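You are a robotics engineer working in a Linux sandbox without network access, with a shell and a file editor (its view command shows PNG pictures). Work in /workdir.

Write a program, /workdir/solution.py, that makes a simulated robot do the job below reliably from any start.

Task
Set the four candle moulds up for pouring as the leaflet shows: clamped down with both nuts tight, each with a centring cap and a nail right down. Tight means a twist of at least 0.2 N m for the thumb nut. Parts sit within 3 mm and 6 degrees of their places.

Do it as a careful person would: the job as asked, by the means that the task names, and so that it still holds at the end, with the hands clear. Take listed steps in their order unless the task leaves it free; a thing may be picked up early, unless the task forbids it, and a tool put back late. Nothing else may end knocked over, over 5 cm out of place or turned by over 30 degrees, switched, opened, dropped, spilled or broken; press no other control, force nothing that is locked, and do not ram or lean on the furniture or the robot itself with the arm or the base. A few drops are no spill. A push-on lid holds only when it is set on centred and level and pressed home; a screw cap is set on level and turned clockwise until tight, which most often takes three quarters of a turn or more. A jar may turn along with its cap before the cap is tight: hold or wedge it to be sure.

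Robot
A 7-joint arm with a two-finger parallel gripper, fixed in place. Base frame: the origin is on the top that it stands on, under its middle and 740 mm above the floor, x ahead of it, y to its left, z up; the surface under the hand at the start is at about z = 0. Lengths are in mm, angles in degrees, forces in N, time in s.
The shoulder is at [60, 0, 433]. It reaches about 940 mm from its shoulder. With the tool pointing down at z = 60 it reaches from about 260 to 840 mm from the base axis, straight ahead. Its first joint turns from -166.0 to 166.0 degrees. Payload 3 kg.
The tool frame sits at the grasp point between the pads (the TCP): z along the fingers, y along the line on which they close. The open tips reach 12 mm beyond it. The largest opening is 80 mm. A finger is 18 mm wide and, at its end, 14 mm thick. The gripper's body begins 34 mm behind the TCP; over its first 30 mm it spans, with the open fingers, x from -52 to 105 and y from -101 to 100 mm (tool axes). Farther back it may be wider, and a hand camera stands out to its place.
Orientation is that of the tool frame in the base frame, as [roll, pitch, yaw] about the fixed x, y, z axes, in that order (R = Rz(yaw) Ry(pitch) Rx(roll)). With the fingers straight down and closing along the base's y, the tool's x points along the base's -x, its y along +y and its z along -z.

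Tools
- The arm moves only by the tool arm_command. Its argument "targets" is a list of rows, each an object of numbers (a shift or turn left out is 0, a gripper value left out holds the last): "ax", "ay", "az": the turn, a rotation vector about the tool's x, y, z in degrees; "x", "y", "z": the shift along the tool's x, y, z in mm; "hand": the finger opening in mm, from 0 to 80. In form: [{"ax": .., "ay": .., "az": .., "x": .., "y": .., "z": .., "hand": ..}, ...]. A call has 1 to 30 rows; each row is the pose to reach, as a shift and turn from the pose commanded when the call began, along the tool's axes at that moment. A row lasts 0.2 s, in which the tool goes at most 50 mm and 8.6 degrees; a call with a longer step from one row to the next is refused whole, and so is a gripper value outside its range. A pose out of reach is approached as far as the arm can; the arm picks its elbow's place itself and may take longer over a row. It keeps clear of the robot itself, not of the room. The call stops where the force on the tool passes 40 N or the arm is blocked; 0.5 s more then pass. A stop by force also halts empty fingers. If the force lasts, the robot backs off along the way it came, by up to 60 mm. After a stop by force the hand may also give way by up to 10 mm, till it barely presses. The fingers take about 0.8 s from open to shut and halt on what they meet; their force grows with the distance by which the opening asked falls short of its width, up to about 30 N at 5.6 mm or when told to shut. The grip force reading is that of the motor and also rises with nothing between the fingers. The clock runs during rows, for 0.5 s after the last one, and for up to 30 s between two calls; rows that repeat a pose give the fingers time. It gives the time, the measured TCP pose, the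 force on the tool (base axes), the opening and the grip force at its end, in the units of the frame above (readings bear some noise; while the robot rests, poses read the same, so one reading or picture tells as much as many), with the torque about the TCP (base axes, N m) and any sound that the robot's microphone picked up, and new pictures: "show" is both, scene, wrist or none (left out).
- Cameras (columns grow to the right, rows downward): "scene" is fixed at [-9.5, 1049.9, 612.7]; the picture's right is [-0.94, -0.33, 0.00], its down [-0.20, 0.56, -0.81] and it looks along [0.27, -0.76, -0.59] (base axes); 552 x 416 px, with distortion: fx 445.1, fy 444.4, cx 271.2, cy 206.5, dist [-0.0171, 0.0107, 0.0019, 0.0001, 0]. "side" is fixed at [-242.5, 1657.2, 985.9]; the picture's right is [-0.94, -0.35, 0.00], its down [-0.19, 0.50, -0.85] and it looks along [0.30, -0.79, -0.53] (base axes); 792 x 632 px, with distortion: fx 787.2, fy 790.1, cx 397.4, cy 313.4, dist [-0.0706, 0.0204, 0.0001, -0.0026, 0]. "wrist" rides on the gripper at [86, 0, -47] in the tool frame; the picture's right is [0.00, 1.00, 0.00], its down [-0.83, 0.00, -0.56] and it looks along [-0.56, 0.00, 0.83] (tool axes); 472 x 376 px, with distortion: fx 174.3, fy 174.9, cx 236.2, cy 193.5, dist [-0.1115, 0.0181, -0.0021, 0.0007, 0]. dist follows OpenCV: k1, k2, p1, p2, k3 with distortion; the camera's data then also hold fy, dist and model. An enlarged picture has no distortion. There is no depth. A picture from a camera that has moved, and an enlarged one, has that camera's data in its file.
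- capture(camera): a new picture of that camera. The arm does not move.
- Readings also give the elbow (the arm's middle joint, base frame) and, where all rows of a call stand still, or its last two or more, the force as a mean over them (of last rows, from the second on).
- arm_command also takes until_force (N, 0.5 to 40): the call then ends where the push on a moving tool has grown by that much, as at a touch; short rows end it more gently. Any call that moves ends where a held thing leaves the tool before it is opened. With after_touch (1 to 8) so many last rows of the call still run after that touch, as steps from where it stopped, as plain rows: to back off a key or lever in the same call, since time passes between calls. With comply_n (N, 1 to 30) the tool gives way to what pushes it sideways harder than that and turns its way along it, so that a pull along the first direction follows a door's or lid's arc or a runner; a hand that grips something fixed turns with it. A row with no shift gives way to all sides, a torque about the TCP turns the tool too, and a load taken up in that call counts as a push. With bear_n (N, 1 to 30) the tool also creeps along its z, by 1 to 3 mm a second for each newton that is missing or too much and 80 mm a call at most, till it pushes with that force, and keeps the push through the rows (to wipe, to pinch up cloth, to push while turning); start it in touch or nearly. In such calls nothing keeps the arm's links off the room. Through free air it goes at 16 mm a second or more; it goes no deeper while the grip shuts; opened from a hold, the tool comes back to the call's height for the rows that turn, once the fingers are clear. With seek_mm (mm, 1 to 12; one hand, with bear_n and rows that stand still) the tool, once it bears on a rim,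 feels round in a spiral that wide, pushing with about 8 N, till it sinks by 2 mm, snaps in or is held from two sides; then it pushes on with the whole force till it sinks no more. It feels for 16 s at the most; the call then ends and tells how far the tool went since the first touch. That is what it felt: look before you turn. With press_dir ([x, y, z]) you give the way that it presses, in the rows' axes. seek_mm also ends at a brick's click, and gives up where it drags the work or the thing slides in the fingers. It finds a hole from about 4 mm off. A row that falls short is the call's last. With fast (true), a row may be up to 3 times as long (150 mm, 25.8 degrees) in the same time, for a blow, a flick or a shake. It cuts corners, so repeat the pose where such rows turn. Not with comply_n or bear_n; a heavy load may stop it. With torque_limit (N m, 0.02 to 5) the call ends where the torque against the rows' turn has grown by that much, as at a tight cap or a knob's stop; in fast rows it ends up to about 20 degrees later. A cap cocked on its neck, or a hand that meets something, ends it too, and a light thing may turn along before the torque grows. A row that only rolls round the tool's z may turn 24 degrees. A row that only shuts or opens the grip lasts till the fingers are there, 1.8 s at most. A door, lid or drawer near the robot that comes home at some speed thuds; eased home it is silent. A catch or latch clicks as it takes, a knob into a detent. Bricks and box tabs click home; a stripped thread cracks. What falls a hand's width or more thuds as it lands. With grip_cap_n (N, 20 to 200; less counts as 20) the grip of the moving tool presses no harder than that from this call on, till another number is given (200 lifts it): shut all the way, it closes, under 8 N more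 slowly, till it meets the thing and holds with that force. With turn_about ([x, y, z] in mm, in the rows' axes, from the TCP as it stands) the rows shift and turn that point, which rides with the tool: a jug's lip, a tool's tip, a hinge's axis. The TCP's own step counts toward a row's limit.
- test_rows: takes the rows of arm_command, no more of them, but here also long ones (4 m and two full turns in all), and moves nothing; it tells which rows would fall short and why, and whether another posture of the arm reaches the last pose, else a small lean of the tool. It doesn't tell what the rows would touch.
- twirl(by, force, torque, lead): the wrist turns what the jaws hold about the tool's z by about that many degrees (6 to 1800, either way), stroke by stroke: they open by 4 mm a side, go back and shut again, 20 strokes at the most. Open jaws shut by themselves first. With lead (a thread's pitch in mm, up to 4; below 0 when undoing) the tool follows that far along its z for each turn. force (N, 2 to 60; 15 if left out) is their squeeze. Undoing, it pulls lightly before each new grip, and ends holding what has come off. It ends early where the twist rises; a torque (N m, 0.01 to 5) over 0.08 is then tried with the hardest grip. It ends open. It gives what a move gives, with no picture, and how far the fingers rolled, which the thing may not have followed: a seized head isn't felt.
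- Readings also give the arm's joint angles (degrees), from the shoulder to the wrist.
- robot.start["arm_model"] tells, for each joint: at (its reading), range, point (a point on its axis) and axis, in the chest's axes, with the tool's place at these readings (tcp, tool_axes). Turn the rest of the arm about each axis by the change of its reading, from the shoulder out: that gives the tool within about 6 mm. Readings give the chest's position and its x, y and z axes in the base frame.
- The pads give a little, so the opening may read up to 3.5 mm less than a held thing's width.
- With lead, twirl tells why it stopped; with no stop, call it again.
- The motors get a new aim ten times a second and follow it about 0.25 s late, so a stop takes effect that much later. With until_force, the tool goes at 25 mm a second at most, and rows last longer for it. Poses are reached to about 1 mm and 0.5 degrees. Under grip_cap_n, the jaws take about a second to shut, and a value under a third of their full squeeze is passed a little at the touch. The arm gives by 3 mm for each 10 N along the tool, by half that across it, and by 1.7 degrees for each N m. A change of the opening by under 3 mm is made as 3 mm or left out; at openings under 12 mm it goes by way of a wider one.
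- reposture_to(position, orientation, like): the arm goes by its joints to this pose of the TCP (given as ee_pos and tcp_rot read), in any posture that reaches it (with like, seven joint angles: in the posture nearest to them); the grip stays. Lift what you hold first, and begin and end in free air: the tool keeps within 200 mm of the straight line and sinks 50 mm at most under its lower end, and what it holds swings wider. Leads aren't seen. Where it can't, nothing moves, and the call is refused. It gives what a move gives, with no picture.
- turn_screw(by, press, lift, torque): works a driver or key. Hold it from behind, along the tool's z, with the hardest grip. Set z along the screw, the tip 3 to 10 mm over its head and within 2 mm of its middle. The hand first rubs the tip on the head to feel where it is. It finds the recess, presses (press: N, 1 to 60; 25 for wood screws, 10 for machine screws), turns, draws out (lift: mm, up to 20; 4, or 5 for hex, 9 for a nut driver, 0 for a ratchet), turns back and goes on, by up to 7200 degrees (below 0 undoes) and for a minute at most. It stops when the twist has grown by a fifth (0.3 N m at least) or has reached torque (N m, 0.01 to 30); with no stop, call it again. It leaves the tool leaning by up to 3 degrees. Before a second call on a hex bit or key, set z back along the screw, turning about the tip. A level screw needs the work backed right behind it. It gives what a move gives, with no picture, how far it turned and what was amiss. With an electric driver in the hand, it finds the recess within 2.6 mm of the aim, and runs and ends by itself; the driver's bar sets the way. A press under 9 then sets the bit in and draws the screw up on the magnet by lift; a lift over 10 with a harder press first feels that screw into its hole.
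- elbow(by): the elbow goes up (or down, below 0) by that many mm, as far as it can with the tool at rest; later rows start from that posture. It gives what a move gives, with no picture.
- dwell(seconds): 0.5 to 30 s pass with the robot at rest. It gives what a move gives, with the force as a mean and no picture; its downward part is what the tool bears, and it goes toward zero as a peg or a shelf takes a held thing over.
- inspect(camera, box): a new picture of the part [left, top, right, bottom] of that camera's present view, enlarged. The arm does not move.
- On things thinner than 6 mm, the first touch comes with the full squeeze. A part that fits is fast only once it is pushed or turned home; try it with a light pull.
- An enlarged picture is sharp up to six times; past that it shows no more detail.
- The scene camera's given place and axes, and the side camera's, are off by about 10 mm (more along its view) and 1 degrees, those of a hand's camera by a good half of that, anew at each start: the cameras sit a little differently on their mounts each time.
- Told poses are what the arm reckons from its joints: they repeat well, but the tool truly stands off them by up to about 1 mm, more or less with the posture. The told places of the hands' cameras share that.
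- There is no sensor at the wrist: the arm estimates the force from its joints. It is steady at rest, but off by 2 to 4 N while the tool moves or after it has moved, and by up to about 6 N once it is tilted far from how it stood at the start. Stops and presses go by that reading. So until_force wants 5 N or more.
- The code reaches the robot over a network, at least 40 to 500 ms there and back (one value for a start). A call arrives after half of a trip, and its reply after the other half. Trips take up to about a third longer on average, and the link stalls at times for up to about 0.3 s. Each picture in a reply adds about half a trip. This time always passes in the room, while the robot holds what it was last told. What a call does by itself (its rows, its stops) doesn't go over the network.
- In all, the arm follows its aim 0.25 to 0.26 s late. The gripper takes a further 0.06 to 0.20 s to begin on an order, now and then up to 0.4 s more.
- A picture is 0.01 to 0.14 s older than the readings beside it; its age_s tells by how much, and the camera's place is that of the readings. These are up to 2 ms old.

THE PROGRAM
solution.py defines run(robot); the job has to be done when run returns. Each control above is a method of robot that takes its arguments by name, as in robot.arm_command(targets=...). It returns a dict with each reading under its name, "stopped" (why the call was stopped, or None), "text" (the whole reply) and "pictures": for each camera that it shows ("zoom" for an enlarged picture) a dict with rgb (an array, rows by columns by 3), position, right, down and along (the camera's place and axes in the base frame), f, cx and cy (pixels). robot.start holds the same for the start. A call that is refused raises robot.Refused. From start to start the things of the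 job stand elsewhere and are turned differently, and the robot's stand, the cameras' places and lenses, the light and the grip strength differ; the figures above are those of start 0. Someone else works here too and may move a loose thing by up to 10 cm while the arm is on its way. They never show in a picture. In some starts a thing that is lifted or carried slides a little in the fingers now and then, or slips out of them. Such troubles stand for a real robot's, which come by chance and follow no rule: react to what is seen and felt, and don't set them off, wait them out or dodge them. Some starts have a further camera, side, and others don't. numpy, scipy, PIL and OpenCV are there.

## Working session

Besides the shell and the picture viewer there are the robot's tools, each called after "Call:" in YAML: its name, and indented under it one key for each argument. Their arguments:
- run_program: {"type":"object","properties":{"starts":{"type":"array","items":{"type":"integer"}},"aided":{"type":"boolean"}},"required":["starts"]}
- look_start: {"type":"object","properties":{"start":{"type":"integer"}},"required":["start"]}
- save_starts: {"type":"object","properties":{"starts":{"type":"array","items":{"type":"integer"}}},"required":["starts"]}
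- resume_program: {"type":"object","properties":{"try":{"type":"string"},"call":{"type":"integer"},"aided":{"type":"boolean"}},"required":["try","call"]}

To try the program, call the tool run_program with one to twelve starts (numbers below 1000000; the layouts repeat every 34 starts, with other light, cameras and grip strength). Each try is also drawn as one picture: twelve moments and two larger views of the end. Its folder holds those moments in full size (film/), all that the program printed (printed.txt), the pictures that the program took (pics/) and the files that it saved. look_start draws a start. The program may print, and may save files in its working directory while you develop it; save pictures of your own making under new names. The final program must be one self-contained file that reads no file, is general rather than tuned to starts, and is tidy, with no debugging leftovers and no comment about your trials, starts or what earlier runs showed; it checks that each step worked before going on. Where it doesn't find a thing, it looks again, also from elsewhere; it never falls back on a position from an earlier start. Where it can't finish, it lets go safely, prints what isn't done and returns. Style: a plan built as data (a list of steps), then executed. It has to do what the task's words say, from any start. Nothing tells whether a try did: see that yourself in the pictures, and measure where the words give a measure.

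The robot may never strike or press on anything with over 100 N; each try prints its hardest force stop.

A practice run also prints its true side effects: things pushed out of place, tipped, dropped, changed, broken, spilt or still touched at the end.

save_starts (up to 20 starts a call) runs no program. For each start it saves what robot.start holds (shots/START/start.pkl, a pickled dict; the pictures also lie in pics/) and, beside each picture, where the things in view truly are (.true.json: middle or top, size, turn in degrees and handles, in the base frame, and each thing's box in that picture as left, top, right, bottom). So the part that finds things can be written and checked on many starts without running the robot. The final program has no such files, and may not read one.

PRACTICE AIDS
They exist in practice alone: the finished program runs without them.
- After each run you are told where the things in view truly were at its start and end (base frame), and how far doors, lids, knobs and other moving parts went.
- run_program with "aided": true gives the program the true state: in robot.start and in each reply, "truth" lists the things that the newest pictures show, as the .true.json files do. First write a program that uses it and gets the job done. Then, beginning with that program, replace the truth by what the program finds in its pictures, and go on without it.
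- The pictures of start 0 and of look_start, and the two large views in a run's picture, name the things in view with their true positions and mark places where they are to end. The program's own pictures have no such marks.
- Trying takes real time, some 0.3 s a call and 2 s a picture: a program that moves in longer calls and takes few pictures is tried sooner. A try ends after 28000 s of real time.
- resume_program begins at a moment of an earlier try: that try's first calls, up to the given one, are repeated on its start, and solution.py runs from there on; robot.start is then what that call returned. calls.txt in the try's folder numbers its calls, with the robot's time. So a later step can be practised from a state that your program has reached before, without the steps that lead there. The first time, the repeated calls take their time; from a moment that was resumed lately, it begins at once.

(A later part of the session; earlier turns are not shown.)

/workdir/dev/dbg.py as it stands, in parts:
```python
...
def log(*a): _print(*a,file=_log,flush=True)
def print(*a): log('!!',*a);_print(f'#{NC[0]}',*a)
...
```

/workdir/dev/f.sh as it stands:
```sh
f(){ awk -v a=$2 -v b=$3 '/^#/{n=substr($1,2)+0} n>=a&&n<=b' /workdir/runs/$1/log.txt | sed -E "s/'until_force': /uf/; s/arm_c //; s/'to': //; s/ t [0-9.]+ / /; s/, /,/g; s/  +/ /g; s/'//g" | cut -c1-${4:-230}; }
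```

```bash
cd /workdir && . dev/f.sh; f 032_start360 578 615 200 | grep -v repos; echo; f 032_start368 722 760 200| grep -v repos
```

```text
#578 {[0,0,0,0,0,0,24]} [398.2,-70.2,95.8] F [-0.1,1.1,2.6] w 23.9 0.0 [0,24,0,156,53,0,-43] 
#579 {[0,0,-45,0,0,0]} [398.0,-70.1,141.0] F [-0.2,0.8,1.2] w 23.9 0.2 [17,14,-19,161,39,8,-30] 
 let_go #580 0.85 [-0.2 -0.2 -0.4 0.1 0.1 -0.7] [ 398. -69.3 70.8 -0.1 -0. -130.5]
== fit cap 4 #580 [300988,128776] cpu 417
 grasp squar cap [ 154. -135. 20.] tilt 0 2 7s (lean 45,[0.5,-2.0,27.1,180.0,-45.0,105.0],14.5,0.0,5.5)
#583 {[0,0,0,0,0,0,28]} [155.8,-136.2,142.8] F [-0.3,1.5,2.2] w 27.9 0.1 [-29,11,-16,166,-7,49,-5] 
 sight #584 0.79 [ 0.4 -0. -0.1 -0. 0. 0.1] [ 154.7 -135.3 8.9 0.2 0.1 39.9]
#585 {uf9,[-76,0,75,0,0,0]} [156.1,-136.6,36.0] F [-1.4,3.3,3.0] w 27.9 0.1 [-33,38,-10,156,0,32,-9] 
#586 {[0,0,0,0,0,0,0]} [156.1,-136.7,36.1] F [-1.5,3.2,3.2] w 13.9 37.5 [-33,38,-10,156,0,31,-9] 
#587 {[85,0,-84,0,0,0]} [156.2,-136.7,70.9] F [-1.4,2.7,2.5] w 13.9 37.0 [-31,29,-12,160,-1,36,-8] ["out of reach,approached as far as the arm can: row 2 (row 2: the arm would meet the robots body; sh
 sight_load #589 0.23 [ 3.6 0.2 4.2 -0.7 -2.8 -0. ] [ 158.6 -137.6 132.9 -2.5 -0.1 39.9]
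 sight_load #589 0.63 [ -3.4 0.1 -2.8 -0. -37.5 0.5] [ 164.6 -141.4 131. -36.3 -9. 43.4]
 sight_load #590 0.61 [ 0. 0. -0. 0. 0.1 0.5] [ 164.6 -141.4 131. -36.3 -8.7 43.9]
#591 {[9,0,-9,0,0,0]} [156.0,-135.8,168.9] F [-1.8,0.7,1.6] w 13.9 37.3 [-28,4,-18,167,-9,54,-4] 
#593 {uf9,[-90,-1,69,0,0,0]} [318.7,232.2,53.3] F [-1.4,1.7,2.3] w 13.9 36.8 [14,44,15,127,16,58,15] 
#594 {uf6,[-19,0,15,0,0,0]} [318.8,232.7,38.3] F [-3.2,0.6,3.5] w 13.9 37.4 [14,46,14,126,16,57,15] stopped in row 11: touch 
#595 {[0,0,0,0,0,0,24]} [318.8,232.7,38.2] F [-3.3,0.6,3.1] w 23.8 0.0 [14,46,14,126,16,57,15] 
#596 {[36,0,-27,0,0,0]} [319.1,232.5,83.3] F [-1.7,1.7,3.0] w 23.8 0.1 [13,39,16,130,16,60,16] 
 let_go #597 0.18 [-0.2 0.6 -2.6 -2.7 3.6 -0.4] [324.1 233.2 13.1 -26.3 -3.9 76.2]
!! fit cap 4: the cap isnt seen where it was let go
#598 {[47,0,-36,0,0,0]} [318.7,231.9,142.8] F [-2.2,1.0,2.3] w 23.8 0.0 [12,29,17,133,18,66,17] 
#599 {[0,0,0,0,0,0,80]} [318.9,231.8,142.4] F [-2.1,0.9,2.4] w 79.7 0.1 [12,30,17,133,18,66,17] 
 cand cap #609 8 1 15s 0.88 [316 234 12] 0; 0.28 [513 155 20] 1; 0.23 [459 172 20] 0; 0.20 [439 158 20] 0; 0.23 [501 130 23] 0;
 cand cap #615 3 5 12s 0.87 [316 234 11] 0;
 grasp squar cap [316. 234. 11.] tilt 0 2 5s (lean 0,[0.0,0.0,24.5,-180.0,0.0,-150.0],14.5,0.0,0.6)

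#723 {[0,0,0,0,0,0,28]} [147.6,-141.6,143.1] F [-0.7,-0.5,0.1] w 27.0 0.1 [-35,12,-21,165,9,50,-5] 
 sight #724 0.78 [ 0.1 -0.3 -0.1 0.2 0. -0.1] [ 147.2 -139.9 8.9 0.4 -0.3 43.5]
#725 {uf9,[-75,0,76,0,0,0]} [148.0,-140.9,35.8] F [-2.0,0.2,0.4] w 27.0 0.0 [-42,38,-10,155,23,35,-15] 
#726 {[0,0,0,0,0,0,0]} [148.0,-140.9,35.9] F [-1.8,0.3,0.4] w 14.0 26.8 [-42,38,-10,155,23,35,-15] 
#727 {[85,1,-84,0,0,0]} [147.9,-140.8,68.1] F [-1.8,0.2,0.1] w 14.0 27.5 [-39,31,-13,159,20,39,-13] ["out of reach,approached as far as the arm can: row 2 (row 2: the arm would meet the robots body; s
 sight_load #729 0.27 [-0.1 -0.1 0.5 -0. 0.1 0. ] [ 147.2 -139.6 41.2 0.2 -0.3 43.4]
 sight_load #729 0.20 [ 7.6 0.5 2.3 -0.4 17.3 1.4] [ 147.6 -139.7 44.1 16.9 -4.5 44.1]
 sight_load #730 0.28 [-0.1 -0.1 0.4 0. -0. 0. ] [ 147.2 -139.7 41.1 0.1 -0.3 43.4]
 sight_load #730 0.18 [ 8. 0.3 1.4 -0.6 17.3 -1.4] [ 147.7 -140.1 43.2 17.1 -3.9 41.4]
#731 {[62,0,-61,0,0,0]} [147.9,-140.8,68.2] F [-1.7,0.4,0.0] w 14.0 26.6 [-39,31,-13,159,20,39,-13] ["out of reach,approached as far as the arm can: row 1 (row 1: the arm would meet the robots body; s
#735 {uf9,[-79,-1,80,0,0,0]} [400.2,301.2,42.9] F [-1.2,-0.5,1.5] w 14.0 26.7 [10,52,22,111,6,59,27] 
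#736 {uf6,[-17,-1,16,0,0,0]} [400.3,301.9,39.8] F [-1.5,-0.3,1.1] w 14.0 26.5 [10,53,22,111,6,59,27] stopped in row 4: touch 
#737 {[0,0,0,0,0,0,24]} [400.2,301.9,39.8] F [-1.4,-0.3,1.3] w 24.0 0.1 [10,53,22,111,6,59,27] 
#738 {[32,0,-32,0,0,0]} [399.8,302.1,85.5] F [-1.3,0.6,-0.8] w 24.0 0.0 [9,46,24,114,7,62,28] 
 let_go #739 0.28 [ 4.6 3.1 4.5 -1.6 -3.2 3.3] [403.7 304.9 7.7 -2.5 2.1 106.6]
!! fit cap 4: the cap isnt seen where it was let go
#740 {[42,0,-41,0,0,0]} [400.1,302.0,143.0] F [-1.0,-0.9,0.0] w 24.0 0.1 [7,38,26,117,10,66,28] 
#741 {[0,0,0,0,0,0,80]} [400.2,302.1,142.9] F [-1.0,-0.8,0.1] w 79.8 0.1 [7,38,26,117,10,66,28] 
 cand cap #751 8 1 15s 0.79 [407 306 12] 0;
 cand cap #757 3 5 11s 0.86 [407 305 12] 0;
 grasp squar cap [407. 305. 12.] tilt 0 2 3s (lean 0,[-0.0,-0.0,24.5,-180.0,0.0,-150.0],14.5,0.0,0.4)
#759 {[0,0,0,0,0,0,28]} [406.3,305.7,140.2] F [0.6,0.6,-0.2] w 28.0 0.1 [30,22,10,143,-14,16,-97] 
 sight #760 0.86 [-0. 0.2 -0.1 -0.1 -0.3 -0.3] [406.6 305.6 -0.1 -0.2 0.3 117.9]
```

```bash
cd /workdir && . dev/f.sh; f 032_start368 56 135 190 | grep -v -e repos -e uf9 | head -120
```

```text
#58 {uf7,[-5,0,18,0,0,0]} [320.8,8.1,84.9] F [0.7,1.4,-0.2] w 44.5 27.1 [-11,22,6,164,-24,10,17] stopped in row 8: touch 
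#59 {uf15,[-3,0,9,0,0,0]} [320.5,8.1,77.3] F [0.1,0.4,2.3] w 44.5 27.3 [-9,23,4,164,-25,9,18] 
#60 {[0,0,0,0,0,0,54]} [320.3,8.2,76.4] F [-0.4,0.8,0.9] w 54.5 0.0 [-9,24,4,164,-25,8,18] 
#61 {[13,0,-44,0,0,0]} [319.4,8.3,121.7] F [0.2,1.2,0.1] w 54.5 0.0 [-19,12,15,168,-16,16,11] 
 let_go #62 0.81 [-0.6 -0.1 -0. 0. -0.1 -0. ] [320.7 8.2 10. 0. -0.1 16.9]
== fit mould 2 #62 [298552,141760] cpu 181
 grasp squar mould [ 278. -278. 42.] tilt 0 24 9s (lean 7,[0.4,-0.1,66.5,-180.0,-8.0,165.0],44.5,0.0,1.3)
#63 {[6,0,-20,0,0,0]} [318.6,8.2,142.3] F [1.0,1.4,-0.2] w 54.5 0.0 [-21,6,21,170,-8,20,5] 
#65 {[0,0,0,0,0,0,58]} [278.6,-278.0,141.4] F [0.8,1.1,-0.7] w 57.5 0.1 [-47,13,-5,158,-11,16,-22] 
 sight #66 0.88 [-0.3 0. 0. -0.1 0.2 0. ] [ 278.1 -278.1 9. 0. -0. -4.1]
#68 {[0,0,0,0,0,0,0]} [277.6,-277.1,75.6] F [0.7,0.8,1.0] w 44.5 26.7 [-46,27,-6,154,-12,6,-20] 
#69 {[17,1,-118,0,0,0]} [277.0,-276.6,194.7] F [-0.6,0.1,-0.6] w 44.5 26.7 [-47,1,-4,160,-9,26,-24] 
 sight_load #70 0.82 [ 0.4 -0.1 -0.3 -0.1 0.2 0. ] [ 277.6 -277.5 128.2 -0. 0. -3.9]
 sight_load #72 0.81 [ 0.2 -0. 0.6 -0.1 -0.1 -0. ] [373.1 61.4 129.4 -0.1 -0.1 32. ]
 sight_assembly #72 0.91 n224 [0.6 0.2 0.3 0. 0. 0. ] [373.9 10.4 0.3 0. 0. 46.9]
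 sight_load #74 0.83 [-0.2 -0.1 -0.3 0. 0. -0. ] [372.2 62.5 38.7 -0.1 -0. 32. ]
 sight_assembly #74 0.71 n210 [ 0.2 -0.1 0.2 0. 0. -0.3] [373.9 10.4 0.2 0. 0. 46.6]
#76 {uf7,[-3,0,19,0,0,0]} [371.3,62.7,86.6] F [0.7,0.1,-0.9] w 44.5 26.9 [-2,24,5,158,-35,7,21] stopped in row 7: touch 
#77 {[3,0,-19,0,0,0]} [371.3,62.8,106.3] F [0.8,-0.1,-1.4] w 44.5 26.5 [-7,19,10,160,-32,10,18] 
 sight_load #78 0.83 [-0.2 -0.2 -0.2 0. -0.1 0. ] [372.3 62.7 39.7 -0.1 -0.1 31.6]
 sight_assembly #78 0.72 n205 [-0.2 0.1 -0.2 0. 0. -0.2] [373.5 10.3 -0.2 0. 0. 46.4]
#80 {uf7,[-3,0,19,0,0,0]} [371.4,62.5,86.7] F [0.2,0.2,-0.5] w 44.5 26.8 [-2,24,5,158,-35,7,21] stopped in row 6: touch 
#81 {[3,0,-19,0,0,0]} [371.7,62.7,105.1] F [1.3,0.9,-1.3] w 44.5 27.2 [-7,19,11,160,-31,10,18] 
 sight_load #82 0.84 [-0.1 0.3 1. 0. -0.1 0. ] [372.4 63. 39.5 0.2 -0.1 31.6]
 sight_assembly #82 0.71 n205 [ 0.3 -0. -0.1 0. 0. 0. ] [373.8 10.4 -0.1 0. 0. 46.4]
#84 {uf7,[-3,0,19,0,0,0]} [372.5,62.5,87.2] F [0.0,-0.1,0.0] w 44.5 27.3 [-3,24,6,158,-34,7,20] stopped in row 5: touch 
#85 {[2,0,-17,0,0,0]} [372.1,62.6,104.7] F [1.4,0.9,-1.6] w 44.5 27.2 [-7,20,11,160,-31,10,18] 
 sight_load #86 0.82 [ 0.2 -0.3 -0.9 0. -0. 0. ] [373.1 62.7 38.2 0.2 -0.1 31.6]
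 sight_assembly #86 0.72 n208 [-0.2 -0.1 -0.1 0. 0. 0.1] [373.7 10.2 -0.1 0. 0. 46.5]
#88 {uf7,[-3,0,19,0,0,0]} [371.0,62.6,85.9] F [0.6,1.1,-0.4] w 44.5 27.2 [-3,24,6,158,-34,7,21] stopped in row 7: touch 
#89 {[3,0,-19,0,0,0]} [370.6,62.5,106.1] F [0.4,1.3,-1.4] w 44.5 26.8 [-7,19,11,160,-31,10,18] 
 sight_load #90 0.84 [-0.1 0.6 0.1 0. -0.1 -0. ] [371.3 63.2 39.7 0.2 -0.1 31. ]
 sight_assembly #90 0.71 n207 [-0. 0.2 0. 0. 0. 0.1] [373.7 10.4 0. 0. 0. 46.6]
#92 {uf7,[-3,0,19,0,0,0]} [371.0,63.1,86.8] F [0.8,0.8,-0.6] w 44.5 26.8 [-2,24,5,158,-34,8,21] stopped in row 7: touch 
#93 {[3,0,-18,0,0,0]} [371.7,63.1,105.6] F [0.3,0.1,-2.3] w 44.5 27.2 [-6,19,10,160,-31,11,18] 
 sight_load #94 0.85 [ 0.1 -0.6 0. -0. 0. 0. ] [372.5 62.7 39.2 -0.2 0.3 31.5]
 sight_assembly #94 0.71 n207 [-0.4 -0.4 0.1 0. 0. 0.4] [373.9 9.8 0.1 0. 0. 47. ]
#96 {uf7,[-3,0,19,0,0,0]} [371.4,61.5,86.4] F [1.1,0.8,-0.7] w 44.5 27.1 [-3,24,6,158,-34,7,20] stopped in row 7: touch 
#97 {[3,0,-19,0,0,0]} [371.8,61.8,106.1] F [0.6,0.3,-1.5] w 44.5 27.0 [-7,19,11,160,-31,10,17] 
 sight_load #98 0.85 [-0.1 0. -0.1 -0.1 0.1 -0. ] [372.5 61.8 39.6 0.1 0.1 32.1]
 sight_assembly #98 0.72 n204 [ 0.5 0.3 0. 0. 0. -0.4] [373.8 10.3 0. 0. 0. 46.6]
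#100 {uf7,[-3,0,19,0,0,0]} [370.8,61.9,83.9] F [0.7,1.6,0.3] w 44.5 26.9 [-1,24,4,158,-35,6,22] stopped in row 8: touch 
#101 {uf15,[-1,0,10,0,0,0]} [371.8,62.7,83.1] F [1.2,1.6,-0.7] w 44.5 26.5 [-1,24,4,158,-35,7,22] stopped in row 5: touch 
#102 {uf15,[0,-1,10,0,0,0]} [372.1,62.9,83.0] F [2.9,0.7,0.0] w 44.5 26.9 [-2,24,5,158,-34,7,21] stopped in row 5: touch 
#103 {uf15,[1,-1,10,0,0,0]} [371.3,62.5,83.3] F [1.8,1.1,-0.3] w 44.5 26.5 [-2,24,5,158,-34,7,20] stopped in row 5: touch 
#104 {[3,0,-22,0,0,0]} [370.9,62.5,106.0] F [-0.1,0.5,-1.9] w 44.5 26.8 [-8,19,11,160,-30,10,17] 
 sight_load #105 0.85 [-0.4 0.2 0.3 -0.1 0.2 0. ] [370.9 62.5 39.8 0.2 0.4 31.6]
 sight_assembly #105 0.71 n208 [-0.3 -0.1 0. 0. 0. 0.1] [373.6 10.1 0. 0. 0. 46.7]
#107 {uf7,[-3,0,19,0,0,0]} [370.7,63.7,86.9] F [0.6,0.6,1.3] w 44.5 26.5 [-2,24,5,159,-34,7,21] stopped in row 6: touch 
#108 {[3,0,-18,0,0,0]} [369.9,63.1,105.7] F [1.2,0.3,-1.1] w 44.5 27.1 [-6,19,10,161,-31,10,18] 
 sight_load #109 0.84 [ 0.7 0.2 0.2 0. -0. 0. ] [371. 63.4 39.7 -0.1 -0. 31.6]
 sight_assembly #109 0.72 n205 [-0.1 -0.1 0.2 0. 0. 0.3] [373.8 9.9 0.2 0. 0. 47. ]
#111 {uf7,[-3,0,19,0,0,0]} [371.7,60.7,87.4] F [-0.1,0.7,0.1] w 44.5 27.0 [-2,24,5,159,-35,7,20] stopped in row 6: touch 
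#112 {[2,0,-18,0,0,0]} [371.1,60.5,105.3] F [0.9,1.6,-1.7] w 44.5 26.9 [-6,19,10,160,-32,10,18] 
 sight_load #113 0.82 [-0.3 -0.5 0.1 0. 0.2 0. ] [371.9 60.2 39.4 -0. 0.2 32.1]
 sight_assembly #113 0.74 n203 [ 0.5 0.2 -0. 0. 0. -0.4] [373.7 10.3 -0. 0. 0. 46.5]
#115 {uf7,[-3,0,19,0,0,0]} [371.5,63.3,87.0] F [0.6,0.2,0.1] w 44.5 27.2 [-2,24,6,159,-34,6,20] stopped in row 6: touch 
#116 {[2,0,-18,0,0,0]} [372.3,63.6,105.3] F [0.5,1.8,-0.7] w 44.5 27.7 [-7,20,11,160,-31,9,17] 
!! fit mould 2: the mould stopped 11 mm above its seat
 sight_load #117 0.78 [-0.2 0.1 0.3 0.1 -0.2 0. ] [373.1 64. 39.6 0.4 -0.3 31.7]
#118 {[11,1,-88,0,0,0]} [372.6,63.9,194.2] F [1.0,0.4,-1.1] w 44.5 26.5 [-19,-4,32,166,4,25,-7] 
 sight_load #120 0.83 [ 0.3 0.3 -0.1 0.1 0.1 -0. ] [373.9 63.5 128.5 0.2 -0.3 1.7]
 sight_assembly #120 0.87 n323 [-0.7 -0.3 0.4 0. 0. 0.5] [373.5 10. 0.4 0. 0. 47. ]
 sight_load #122 0.81 [-0.3 -0.3 0.3 -0. -0. 0. ] [371.7 62.8 39.4 0.1 -0.3 1.9]
 sight_assembly #122 0.77 n231 [ 0.1 -0.2 0.6 0. 0. -0.2] [373.4 9.9 0.6 0. 0. 46.8]
#124 {uf7,[-3,0,19,0,0,0]} [371.3,62.5,86.4] F [-0.1,-0.5,0.0] w 44.5 27.1 [15,24,3,159,35,5,-5] stopped in row 6: touch 
#125 {[2,0,-19,0,0,0]} [370.7,62.3,105.0] F [0.5,0.2,-0.6] w 44.5 26.8 [18,19,-1,161,33,8,-2] 
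 sight_load #126 0.79 [-0.1 0.5 0.2 0.1 -0. 0. ] [371.6 63. 39.7 0.2 -0.3 1.9]
 sight_assembly #126 0.76 n231 [-0. 0. 0.6 0. 0. -0. ] [373.3 9.9 0.6 0. 0. 46.8]
#128 {uf7,[-3,0,19,0,0,0]} [371.6,61.9,83.4] F [0.5,0.7,0.6] w 44.5 26.9 [16,24,2,158,34,6,-4] stopped in row 8: touch 
#129 {uf15,[-1,0,10,0,0,0]} [371.4,62.7,83.2] F [-1.7,0.3,12.6] w 44.5 27.0 [16,24,1,158,34,5,-3] stopped in row 6: touch 
#130 {uf15,[-1,-1,10,-1,0,0]} [371.3,62.3,82.9] F [-0.2,0.1,-0.7] w 44.5 26.9 [15,24,3,159,35,5,-4] stopped in row 4: touch 
#131 {uf15,[-1,-1,10,0,0,0]} [371.0,61.8,75.4] F [-1.3,2.5,6.7] w 44.5 26.9 [13,26,5,158,36,4,-5] 
#132 {[0,0,0,0,0,0,54]} [371.0,61.8,75.3] F [0.5,0.8,0.7] w 54.5 0.1 [12,26,5,158,36,3,-6] 
#133 {[6,0,-44,0,0,0]} [371.0,61.4,118.3] F [0.5,0.0,-0.4] w 54.5 0.1 [21,16,-4,162,30,10,0] 
 let_go #134 0.84 [ 0.1 -0.4 0.1 0.1 -0.2 -0. ] [371.9 61.8 10.1 0.1 -0.2 1.8]
== fit mould 3 #134 [298552,141768] cpu 196
 grasp squar mould [ 293. -156. 42.] tilt 0 24 10s (lean 14,[0.7,-0.4,67.4,-180.0,-15.0,150.0],44.5,0.0,2.0)
#135 {[3,0,-21,0,0,0]} [371.4,61.3,139.0] F [-0.1,0.2,-0.1] w 54.5 0.1 [25,10,-10,164,24,14,5] 
```

```bash
cd /workdir && cat > dev/a7.py <<'E'
import glob,re,sys,collections
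H=collections.defaultdict(collections.Counter)
for f in sorted(glob.glob('/workdir/runs/03[0-9]*/log.txt')):
    name=None;n=0
    for l in open(f):
        if l.startswith('=='):
            if name and n:
                H[name.split()[1]][n]+=1
                if n>2:print(f.split('/')[3],name,n)
            name=l[3:].split(' [')[0];n=0
        elif "'until_force': 7" in l:n+=1
for k,v in H.items():print(k,sorted(v.items()))
E
python3 dev/a7.py; ls runs/032_start368 | head -40; ls runs/032_start368/pics | wc -l
```

```text
030_start273 fit mould 3 #74 4
030_start282 fit mould 2 #66 5
031_start289 fit mould 1 #45 4
031_start294 fit mould 1 #41 3
031_start294 fit mould 2 #106 11
031_start294 fit nut 2 #266 7
031_start300 fit mould 4 #92 4
031_start300 fit nail 1 #607 4
031_start302 fit mould 2 #57 5
031_start302 fit mould 4 #108 3
031_start303 fit mould 4 #172 3
031_start314 fit mould 3 #89 6
031_start314 fit nail 4 #903 7
032_start348 fit mould 2 #70 3
032_start348 fit nut 2 #201 7
032_start351 fit mould 4 #101 4
032_start355 fit nut 2 #175 4
032_start360 fit mould 1 #47 3
032_start360 fit mould 4 #112 4
032_start368 fit mould 2 #62 12
mould [(1, 105), (2, 24), (3, 5), (4, 5), (5, 2), (6, 1), (11, 1), (12, 1)]
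clamp [(1, 36)]
nut [(1, 66), (2, 3), (4, 1), (7, 2)]
cap [(1, 143), (2, 1)]
nail [(1, 142), (4, 1), (7, 1)]
calls.txt
d0144_sight_load.jpg
d0237_exam.jpg
d0260_exam.jpg
d0325_exam.jpg
d0537_sight_assembly.jpg
d0729_sight_load.jpg
d0730_sight_load.jpg
d0739_let_go.jpg
d0757_exam.jpg
film
film.png
log.txt
pics
printed.txt
solution.py
states.pkl
458
```

```bash
cd /workdir && . dev/f.sh; f 032_start348 201 245 170 | grep -v -e repos -e uf9 | head -60; echo;  f 032_start343 196 240 170 | grep -v -e repos | head -40
```

```text
#202 {[0,-1,-5,0,0,0]} [245.6,214.0,141.2] F [-1.4,-0.5,-0.2] w 34.6 0.2 [110,14,-43,170,40,5,86] 
#205 {[0,0,0,0,0,0,38]} [87.4,588.0,143.6] F [-0.2,-0.9,-0.1] w 37.4 0.0 [105,48,-9,93,-30,72,-36] 
 sight #206 0.70 [-0.7 -0. 0. 1.1 1.9 -0.6] [100. 580.4 12.1 0.4 87.9 150.5]
#208 {[0,0,0,0,0,0,0]} [88.2,587.4,17.2] F [-3.1,-0.7,-0.9] w 24.5 26.1 [102,64,-7,84,-30,64,-32] 
#209 {[88,0,-94,0,0,0]} [88.5,587.3,145.4] F [-0.6,-0.7,-2.3] w 24.5 25.9 [103,47,-7,95,-30,70,-35] 
 sight_load #210 0.74 [ 0.3 -0. -0.1 0. 1.9 -0. ] [100.7 580.4 141.1 -15.2 89.8 134.8]
 sight_load #213 0.67 [ 0.4 -0.1 -0.4 -0.1 0.1 0. ] [ 239.1 395.5 163.4 -0.1 0.2 -133.2]
 sight_assembly #213 0.74 n902 [-0.2 -0.1 0. 0. 0. 0.1] [243. 304.9 0. 0. 0. 92. ]
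 sight_load #215 0.77 [ 0.3 -0.1 0.6 -0.1 -0.1 0. ] [ 239.3 394.8 105.4 -0.1 0.2 -133.2]
 sight_assembly #215 0.75 n282 [-1. -0.2 0.6 0. 0. 0.1] [243.7 305.8 0.6 0. 0. 92.2]
#217 {uf7,[14,0,13,0,0,0]} [243.4,398.0,99.8] F [0.3,-2.1,1.5] w 24.5 25.9 [51,43,10,110,4,73,-168] stopped in row 7: touch 
#218 {[-14,0,-14,0,0,0]} [243.4,398.1,120.2] F [2.6,0.4,-2.7] w 24.5 25.8 [51,41,10,111,4,74,-168] 
 sight_load #219 0.73 [-0.1 0.1 -0.5 0. 0. -0. ] [ 240.1 395.4 105.1 -0. 0.1 -132.6]
 sight_assembly #219 0.74 n283 [ 0. -0.8 0.4 0. 0. 0.4] [243.8 306.3 0.4 0. 0. 92.6]
#221 {uf7,[14,0,13,0,0,0]} [243.0,398.7,100.0] F [-0.1,-0.5,0.5] w 24.5 26.0 [51,43,11,110,3,73,-168] stopped in row 7: touch 
#222 {[-15,0,-14,0,0,0]} [243.2,399.2,120.4] F [1.8,-0.1,-2.1] w 24.5 26.3 [50,41,11,111,3,74,-168] 
 sight_load #223 0.78 [ 0.3 0.2 0. 0. 0.1 -0. ] [ 239.9 396.2 105.3 -0. 0.2 -132.7]
 sight_assembly #223 0.74 n281 [-0. 0.4 0.1 0. 0. -0. ] [244. 306. 0.1 0. 0. 92.6]
#225 {uf7,[14,0,13,0,0,0]} [244.6,399.6,101.1] F [0.9,0.0,1.0] w 24.5 25.9 [50,44,11,110,2,74,-168] stopped in row 7: touch 
#226 {[-14,0,-13,0,0,0]} [244.1,399.1,119.4] F [1.1,-0.1,-1.7] w 24.5 26.4 [50,41,12,111,3,75,-168] 
 sight_load #227 0.75 [-0.9 -0.1 0.2 -0. -0.2 -0. ] [ 241.3 396.7 104.5 -0.1 -0.1 -132.1]
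 sight_assembly #227 0.73 n278 [ 0.1 -0.3 0.2 0. 0. 0.1] [244. 306.2 0.2 0. 0. 92.7]
#229 {uf7,[14,0,13,0,0,0]} [241.9,398.1,99.8] F [0.6,-0.9,0.4] w 24.5 26.0 [50,44,12,110,2,73,-167] stopped in row 7: touch 
#230 {[-14,0,-13,0,0,0]} [240.7,398.3,119.7] F [0.6,0.0,0.1] w 24.5 25.6 [49,41,12,111,2,74,-167] 
 sight_load #231 0.72 [ 0.5 -0.1 -0.1 -0. 0.2 0. ] [ 237.5 395.7 104.7 -0.1 -0.1 -132.1]
 sight_assembly #231 0.70 n279 [-0.4 0.1 0.2 0. 0. 0. ] [244.3 306.4 0.2 0. 0. 92.7]
#233 {uf7,[14,0,13,0,0,0]} [242.7,399.9,101.1] F [1.1,-0.2,2.0] w 24.5 26.3 [49,44,12,110,2,73,-167] stopped in row 6: touch 
#234 {[-13,0,-13,0,0,0]} [243.1,399.3,119.4] F [1.6,-0.7,-1.1] w 24.5 26.0 [49,41,13,111,2,74,-166] 
 sight_load #235 0.74 [ 0.4 0.2 -0.1 0. -0.1 -0. ] [ 239.9 396.3 104.3 0.1 0.2 -132.6]
 sight_assembly #235 0.72 n277 [ 0.2 0.2 0.2 0. 0. -0.1] [244.2 306.1 0.2 0. 0. 92.6]
#237 {uf7,[14,0,13,0,0,0]} [243.4,398.3,99.8] F [0.6,-0.3,1.9] w 24.5 25.6 [48,44,13,110,2,73,-167] stopped in row 7: touch 
#238 {[-15,0,-14,0,0,0]} [243.8,397.4,119.7] F [0.5,0.2,-1.0] w 24.5 26.1 [48,41,14,111,2,75,-167] 
 sight_load #239 0.75 [ 0. -0.2 0.3 -0. -0.1 -0. ] [ 240.3 394.5 104.9 -0.1 -0.3 -132.6]
 sight_assembly #239 0.75 n268 [ 0.2 0.3 0.3 0. 0. -0.4] [243.7 305.8 0.3 0. 0. 92.2]
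#241 {uf7,[14,0,13,0,0,0]} [242.7,397.3,90.4] F [0.4,0.0,-1.2] w 24.5 26.3 [48,45,13,110,1,72,-166] stopped in row 12: touch 
#242 {[0,0,0,0,0,0,34]} [242.7,397.7,91.0] F [-0.2,0.1,0.2] w 34.6 0.1 [48,45,13,110,1,72,-166] 
#243 {[-33,0,-31,0,0,0]} [242.7,397.4,136.4] F [1.1,0.2,-0.3] w 34.6 0.0 [47,39,15,112,1,75,-166] 
 let_go #244 0.88 [-0.6 -0.3 0.2 0.2 0.1 0. ] [ 239.6 395.5 75.6 -0.2 0.1 -132.8]
== run nut 2 down #244 [309320,144460] cpu 422
#245 {[-31,0,-28,0,0,0]} [242.4,397.6,178.5] F [-0.5,0.7,-1.9] w 34.6 0.0 [46,34,16,114,2,79,-166] 

#196 {[0,0,0,0,0,0,0]} [204.3,559.0,24.3] F [0.9,0.0,3.2] w 26.0 42.2 [111,58,-29,112,-1,18,101] 
#197 {[-50,0,-108,0,0,0]} [204.4,558.7,143.6] F [0.3,-0.6,2.3] w 26.0 42.0 [117,41,-36,120,-4,26,98] 
 sight_load #198 0.81 [-0.4 -0.2 0. 0. 0.1 -0. ] [206.1 558.9 144. 179.9 -0.2 178.4]
 sight_load #199 0.81 [-0.2 -0. 0.1 -0. -0.1 -0. ] [206.4 558.9 143.9 179.9 -0. 178.4]
#202 {uf9,[-85,10,74,0,0,0]} [85.3,584.0,33.7] F [3.6,-1.7,0.6] w 26.0 42.2 [103,64,-6,83,-35,71,-24] 
#203 {uf6,[-18,2,15,0,0,0]} [85.4,584.7,18.2] F [1.6,-2.5,3.8] w 26.0 42.2 [103,66,-5,81,-35,70,-24] stopped in row 10: touch 
#204 {[0,0,0,0,0,0,36]} [85.6,584.6,18.2] F [2.0,-2.6,3.4] w 35.9 0.0 [103,66,-5,81,-35,70,-24] 
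#205 {[34,-4,-29,0,0,0]} [85.9,583.7,62.8] F [2.2,-3.6,0.3] w 35.9 0.1 [103,59,-5,86,-36,72,-24] 
 let_go #206 0.37 [-2.8 -2.1 -3.4 -3.3 -6.5 2.2] [ 82.6 582.9 15.8 -178.1 -81.3 -29.7]
!! fit nut 2: the nut isnt seen where it was let go
#207 {[63,-7,-53,0,0,0]} [86.5,582.7,145.4] F [2.8,-3.3,1.5] w 35.9 0.0 [102,48,-4,93,-36,76,-27] 
#208 {[0,0,0,0,0,0,80]} [86.4,582.7,145.6] F [2.8,-3.4,1.5] w 80.1 0.1 [102,48,-4,93,-36,76,-27] 
 cand nut #218 8 1 8s 0.23 [188 630 17] 0; 0.36 [212 770 7] 3; 0.23 [254 541 17] 1; 0.20 [ 90 578 9] 0; 0.26 [218 740 12] 1;
 cand nut #218 8 7 26s 0.62 [ 87 581 12] 90; 0.47 [192 550 19] 72; 0.45 [211 494 25] 81; 0.54 [-102 777 22] 129; 0.34 [189 531 28] 76;
 cand nut #224 3 7 7s 0.84 [ 86 581 13] 90;
 grasp squar nut [ 86. 581. 13.] tilt 90 24 4s (lean 35,[-4.0,-0.0,14.2,-180.0,55.0,-180.0],25,0.0,5.7)
#227 {[0,0,0,0,0,0,38]} [92.0,578.3,142.2] F [0.1,-0.4,1.4] w 37.7 0.0 [57,37,26,122,52,23,58] 
 sight #228 0.77 [ 0.2 -0.5 0. -0.1 -0.2 -0.1] [ 79.6 584.2 12.6 -0.1 89.8 -28.5]
#229 {uf9,[-73,-1,104,0,0,0]} [91.3,577.3,15.2] F [-1.0,0.4,2.5] w 37.7 0.0 [57,57,27,111,54,15,48] 
#230 {[0,0,0,0,0,0,0]} [91.5,577.5,15.5] F [-1.0,0.5,2.8] w 24.4 41.9 [57,57,27,111,54,15,48] 
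#231 {[74,0,-106,0,0,0]} [91.6,577.3,144.4] F [-2.2,1.2,-1.6] w 24.4 42.4 [56,36,27,122,52,23,58] 
 sight_load #232 0.83 [-0.5 0.4 -0.2 -0. -0. -0. ] [ 79.8 584.9 141.4 -34.4 89.8 -62.7]
 sight_load #235 0.73 [ 0.8 -0.7 0. -0.1 0.3 -0. ] [185.2 282.9 180.1 -0.1 0.2 -59.5]
 sight_assembly #235 0.77 n967 [ 0.5 -0.5 -0.2 0. 0. 0.3] [272.2 260.5 -0.2 0. 0. 166.2]
#236 {uf9,[62,0,44,0,0,0]} [183.2,285.4,118.1] F [4.1,-2.2,0.0] w 24.4 42.0 [70,30,11,138,-40,68,-184] 
 sight_load #237 0.88 [-0.8 0.2 0.4 -0.1 -0.2 0. ] [185.1 283. 104.3 -0.2 0. -59. ]
 sight_assembly #238 0.70 n60 [ 0.2 0.3 0. 0. 0. -0.1] [272.6 260.4 0. 0. 0. 166.1]
#239 {uf9,[10,0,8,0,0,0]} [183.1,284.5,104.5] F [4.2,-4.0,-0.4] w 24.4 42.0 [70,32,11,137,-41,67,-183] 
#240 {uf7,[16,0,11,0,0,0]} [183.1,284.8,98.5] F [4.2,-2.1,1.0] w 24.4 41.6 [70,34,11,137,-41,66,-183] stopped in row 6: touch 
```

```bash
cd /workdir && python3 - <<'E'
import cv2,numpy as np,glob
fs=['runs/032_start368/d0729_sight_load.jpg']+glob.glob('runs/032_start343/d0206*')+glob.glob('runs/032_start348/d0149*')+glob.glob('runs/032_start351/d0580*')
print(fs)
ims=[cv2.resize(cv2.imread(f),(500,400)) for f in fs]
cv2.imwrite('my/b.png',np.vstack([np.hstack(ims[:2]),np.hstack(ims[2:4])]))
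E
```

```text
['runs/032_start368/d0729_sight_load.jpg', 'runs/032_start343/d0206_let_go.jpg', 'runs/032_start348/d0149_let_go.jpg', 'runs/032_start351/d0580_let_go.jpg']
```

View /workdir/my/b.png

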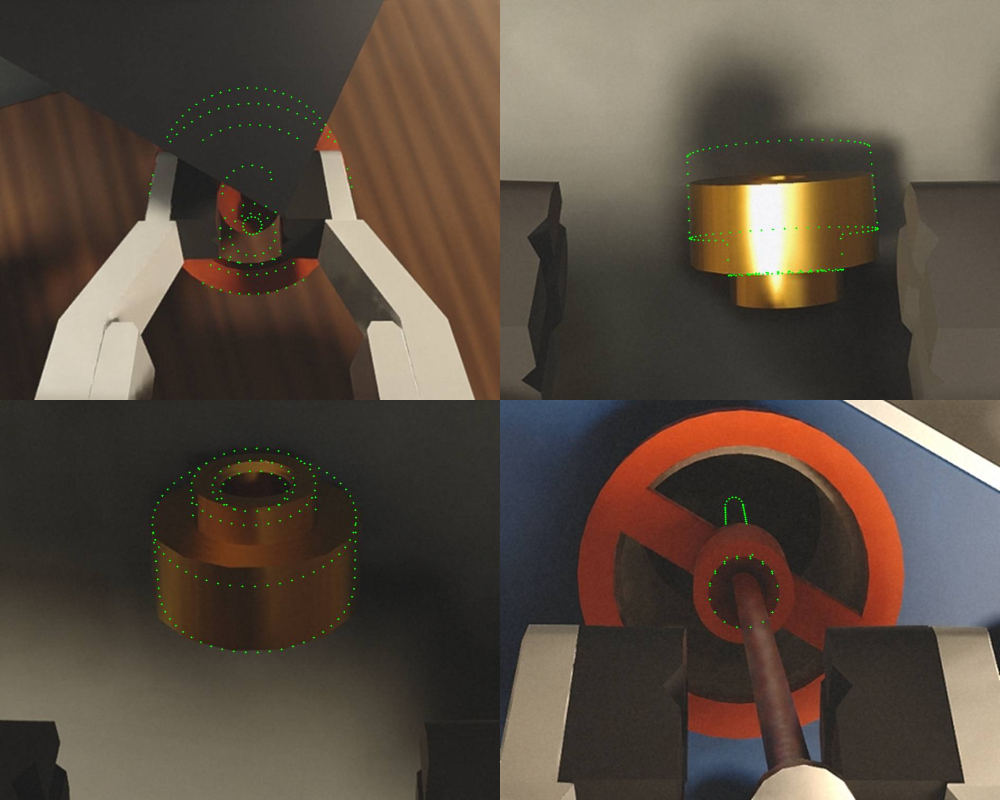

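```bash
cd /workdir && . dev/f.sh; f 032_start368 719 735 420; echo; f 032_start360 587 589 400; echo; f 032_start351 568 612 200
```

```text
#719 {[0,0,0,0,0,0,24]} [375.6,-44.3,97.9] F [-1.2,-0.4,-0.4] w 24.0 0.1 [-19,25,3,148,34,40,10] 
#720 {[26,0,-37,0,0,0]} [375.3,-44.4,143.4] F [-0.7,-0.1,-0.7] w 24.0 0.0 [-18,16,2,150,32,46,14] 
 let_go #721 0.86 [ 0.6 -0.2 -0.6 0.1 -0.2 -0.4] [375.4 -42.7 70.6 -0. -0.2 46.5]
== fit cap 4 #721 [298552,144620] cpu 474
 grasp squar cap [ 147. -140. 19.] tilt 0 2 6s (lean 45,[-0.5,-2.0,27.1,180.0,-45.0,75.0],14.5,0.0,5.8)
#722 repos {dq: 0} [147.4,-141.7,143.2] F [-0.5,-0.4,0.1] w 24.0 0.0 [-35,12,-22,165,9,50,-6] 
#723 {[0,0,0,0,0,0,28]} [147.6,-141.6,143.1] F [-0.7,-0.5,0.1] w 27.0 0.1 [-35,12,-21,165,9,50,-5] 
 sight #724 0.78 [ 0.1 -0.3 -0.1 0.2 0. -0.1] [ 147.2 -139.9 8.9 0.4 -0.3 43.5]
#725 {uf9,[-75,0,76,0,0,0]} [148.0,-140.9,35.8] F [-2.0,0.2,0.4] w 27.0 0.0 [-42,38,-10,155,23,35,-15] 
#726 {[0,0,0,0,0,0,0]} [148.0,-140.9,35.9] F [-1.8,0.3,0.4] w 14.0 26.8 [-42,38,-10,155,23,35,-15] 
#727 {[85,1,-84,0,0,0]} [147.9,-140.8,68.1] F [-1.8,0.2,0.1] w 14.0 27.5 [-39,31,-13,159,20,39,-13] ["out of reach,approached as far as the arm can: row 2 (row 2: the arm would meet the robots body; short by 7.0 mm and 0.0 degrees)"]
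#728 REFUSED reposture_to it found no way there; nothing moved [-38.89 8.2 -18.94 165.4 6.12 52.22 -3. ]
 sight_load #729 0.27 [-0.1 -0.1 0.5 -0. 0.1 0. ] [ 147.2 -139.6 41.2 0.2 -0.3 43.4]
 sight_load #729 0.20 [ 7.6 0.5 2.3 -0.4 17.3 1.4] [ 147.6 -139.7 44.1 16.9 -4.5 44.1]
 sight_load #730 0.28 [-0.1 -0.1 0.4 0. -0. 0. ] [ 147.2 -139.7 41.1 0.1 -0.3 43.4]
 sight_load #730 0.18 [ 8. 0.3 1.4 -0.6 17.3 -1.4] [ 147.7 -140.1 43.2 17.1 -3.9 41.4]
#731 {[62,0,-61,0,0,0]} [147.9,-140.8,68.2] F [-1.7,0.4,0.0] w 14.0 26.6 [-39,31,-13,159,20,39,-13] ["out of reach,approached as far as the arm can: row 1 (row 1: the arm would meet the robots body; short by 17.0 mm and 0.0 degrees)"]
#732 repos {dq: 0} [148.1,-141.6,155.4] F [-1.1,-0.4,-0.6] w 14.0 26.6 [-38,8,-20,165,6,52,-3] 
#733 repos {dq: 1} [411.9,-48.0,160.8] F [-1.4,0.7,0.7] w 14.0 27.6 [-17,24,5,132,7,67,15] 
#734 repos {dq: 0} [401.6,301.1,154.5] F [-1.5,-0.5,0.9] w 13.8 27.4 [6,37,27,117,9,67,29] 
#735 {uf9,[-79,-1,80,0,0,0]} [400.2,301.2,42.9] F [-1.2,-0.5,1.5] w 14.0 26.7 [10,52,22,111,6,59,27] 

#587 {[85,0,-84,0,0,0]} [156.2,-136.7,70.9] F [-1.4,2.7,2.5] w 13.9 37.0 [-31,29,-12,160,-1,36,-8] ["out of reach,approached as far as the arm can: row 2 (row 2: the arm would meet the robots body; short by 5.0 mm and 0.0 degrees)"]
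#588 repos {dq: 1} [156.4,-136.2,155.7] F [-1.6,2.1,1.1] w 13.9 36.7 [-28,8,-18,166,-8,51,-5] 
 sight_load #589 0.23 [ 3.6 0.2 4.2 -0.7 -2.8 -0. ] [ 158.6 -137.6 132.9 -2.5 -0.1 39.9]
 sight_load #589 0.63 [ -3.4 0.1 -2.8 -0. -37.5 0.5] [ 164.6 -141.4 131. -36.3 -9. 43.4]
 sight_load #590 0.61 [ 0. 0. -0. 0. 0.1 0.5] [ 164.6 -141.4 131. -36.3 -8.7 43.9]

#568 {[0,0,0,0,0,0,0]} [276.3,488.7,94.7] F [-0.4,1.0,2.3] w 3.2 32.7 [37,44,22,113,18,47,41] 
#569 {[67,0,-98,0,0,0]} [276.3,488.8,214.1] F [0.0,0.4,1.4] w 3.2 32.9 [34,29,25,116,20,58,44] 
 sight_load #570 0.81 [-0.7 -0.1 1.1 -1.1 -0.7 -0. ] [276.4 487. 129.8 1.4 -1.2 -90. ]
#571 repos {dq: 0} [325.8,327.5,219.4] F [0.7,1.6,1.8] w 3.2 32.9 [35,15,12,132,9,62,25] 
#572 repos {dq: 2} [229.1,122.2,212.5] F [0.4,-1.1,1.9] w 3.2 33.1 [37,-8,-4,166,3,57,1] 
 sight_load #573 0.73 [-0.1 -0.1 1.5 -0.1 -0.4 -0. ] [228.4 121.4 129.1 0.6 -0. -59.5]
 sight_assembly #573 0.81 n876 [-0.8 0.2 0.2 0. 0. -0.5] [264.7 159.3 0.2 0. 0. 90.2]
#574 {uf9,[-11,1,15,0,0,0]} [229.0,123.4,194.7] F [2.1,-0.2,2.3] w 3.2 32.6 [38,-4,-4,166,4,53,0] 
 sight_load #575 0.77 [ 0.2 0.2 -1.3 0. -0. 0. ] [227.8 122.7 109.3 0.2 0.1 -59.9]
 sight_assembly #575 0.80 n799 [ 0.1 -0.3 0.4 0. 0. -0.2] [264.6 159. 0.4 0. 0. 90. ]
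#576 {uf9,[-7,-1,10,0,0,0]} [229.2,123.2,182.2] F [0.2,-0.2,2.6] w 3.2 32.6 [38,-1,-4,166,4,51,0] 
#577 {uf7,[-40,-2,56,0,0,0]} [228.9,122.8,113.5] F [0.7,-0.1,3.3] w 3.2 33.0 [37,16,-2,163,7,37,-3] 
#578 {[0,0,0,0,0,0,13]} [228.9,122.8,113.4] F [0.7,-0.1,3.4] w 13.2 0.1 [37,16,-2,163,7,37,-3] 
#579 {[26,1,-37,0,0,0]} [228.4,122.5,158.5] F [0.2,-0.5,2.0] w 13.2 0.0 [37,4,-3,165,5,46,-1] 
 let_go #580 0.33 [-4. -1.8 8.4 2. -1.9 0. ] [225.3 121.9 22.4 2.7 0.8 -60. ]
!! fit nail 1: the nail isnt seen where it was let go
#581 {[0,0,0,0,0,0,80]} [228.6,122.6,158.7] F [0.1,0.6,2.5] w 80.0 0.1 [37,4,-3,165,5,46,-1] 
#582 repos {dq: 0} [328.9,86.4,241.2] F [0.5,-0.5,3.1] w 80.0 0.0 [14,-9,-3,159,16,57,17] 
#587 repos {dq: 1} [225.7,230.0,240.7] F [1.0,0.4,1.4] w 80.0 0.0 [58,-8,4,159,-16,57,-17] 
 cand nail #591 8 0 2s 0.87 [227 122 63] 0;
#592 repos {dq: 9} [310.7,93.6,196.3] F [0.5,0.7,1.3] w 80.0 0.1 [31,-2,-18,162,20,48,14] 
#594 repos {dq: 10} [298.1,175.0,195.5] F [0.1,-2.0,2.0] w 80.0 0.1 [42,4,-6,154,0,52,0] 
#596 repos {dq: 0} [224.6,210.5,196.4] F [1.0,-0.8,2.1] w 80.0 0.1 [32,-2,28,162,-20,47,-15] 
 cand nail #597 3 9 14s 0.94 [227 122 64] 0; 0.25 [195 136 53] 20;
== fit nail 2 #597 [305080,90380] cpu 443
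 grasp squar nail [276. 444. 59.] tilt 1 120 22s (lean 14,[-0.4,0.7,89.4,180.0,-15.0,-60.0],3.7,0.0,3.5)
#598 repos {dq: 1} [275.9,444.2,142.8] F [-0.1,0.2,0.0] w 80.0 0.1 [68,27,-5,128,15,39,20] 
#599 {[0,0,0,0,0,0,17]} [276.0,444.0,143.0] F [0.6,-0.3,0.0] w 17.2 0.0 [68,27,-5,128,15,38,20] 
 sight #600 0.87 [ 0. -0.3 -0. -0.1 -0.4 0. ] [276.9 443.2 9. 1.5 -0.3 -90. ]
#601 {uf9,[-10,0,44,0,0,0]} [275.2,443.7,98.1] F [0.5,1.2,1.3] w 17.2 0.2 [67,34,-4,126,16,34,19] 
#602 {[0,0,0,0,0,0,0]} [275.3,443.8,98.3] F [0.7,1.2,1.5] w 3.6 32.8 [67,34,-4,126,16,34,20] 
#603 {[28,-2,-116,0,0,0]} [275.0,443.7,217.8] F [-1.0,0.0,-0.7] w 3.6 32.5 [68,17,-5,130,11,47,24] 
 sight_load #604 0.82 [ 1.4 -0.1 -1.5 0.1 0.7 -0. ] [277.4 443.3 127. 0.9 -0.5 -90. ]
#605 repos {dq: 2} [226.9,196.0,218.6] F [1.6,-0.1,1.4] w 3.6 32.8 [88,-20,-45,171,-27,42,10] 
 sight_load #606 0.80 [ 0.6 0.1 -0.5 -0.1 0.5 0. ] [227.2 196.2 128. -0.3 -0.2 -60.1]
 sight_assembly #606 0.80 n1032 [-0.2 0.1 -0.1 0. 0. 0.2] [264.7 159.3 -0.1 0. 0. 90.2]
#607 {uf9,[-4,0,17,0,0,0]} [227.7,195.5,200.4] F [0.6,0.4,1.2] w 3.6 32.7 [90,-15,-47,171,-24,36,8] 
 sight_load #608 0.74 [-0.9 0.3 0.6 0. -0.5 0. ] [227.7 195.5 110.7 0.2 0.1 -60.2]
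 sight_assembly #608 0.80 n895 [-0.1 0.1 -0.4 0. 0. 0. ] [264.7 159.5 -0.4 0. 0. 90.2]
#609 {uf9,[-4,0,13,0,0,0]} [227.4,196.5,186.8] F [1.1,-0.9,1.7] w 3.6 33.0 [93,-10,-48,171,-21,32,6] 
#610 {uf7,[-19,0,71,0,0,0]} [227.5,196.4,113.7] F [-0.4,-1.0,1.0] w 3.6 33.4 [88,16,-27,167,29,15,-28] 
#611 {[0,0,0,0,0,0,14]} [227.5,196.5,113.7] F [-0.4,-1.0,1.0] w 13.6 0.1 [88,16,-27,167,29,15,-28] 
#612 {[11,0,-44,0,0,0]} [227.8,196.5,158.8] F [-0.2,0.5,1.1] w 13.6 0.1 [102,1,-52,171,-5,23,-5] 
 let_go #613 0.82 [-0.1 -1.1 0.4 0.8 0.1 0. ] [227.5 196. 14.4 0.3 0.7 -59.8]
== fit nail 3 #613 [305080,90380] cpu 467
 grasp squar nail [274. 400. 59.] tilt 1 120 23s (lean 13,[-0.5,-0.5,89.4,180.0,-15.0,45.0],3.7,0.0,3.2)
```

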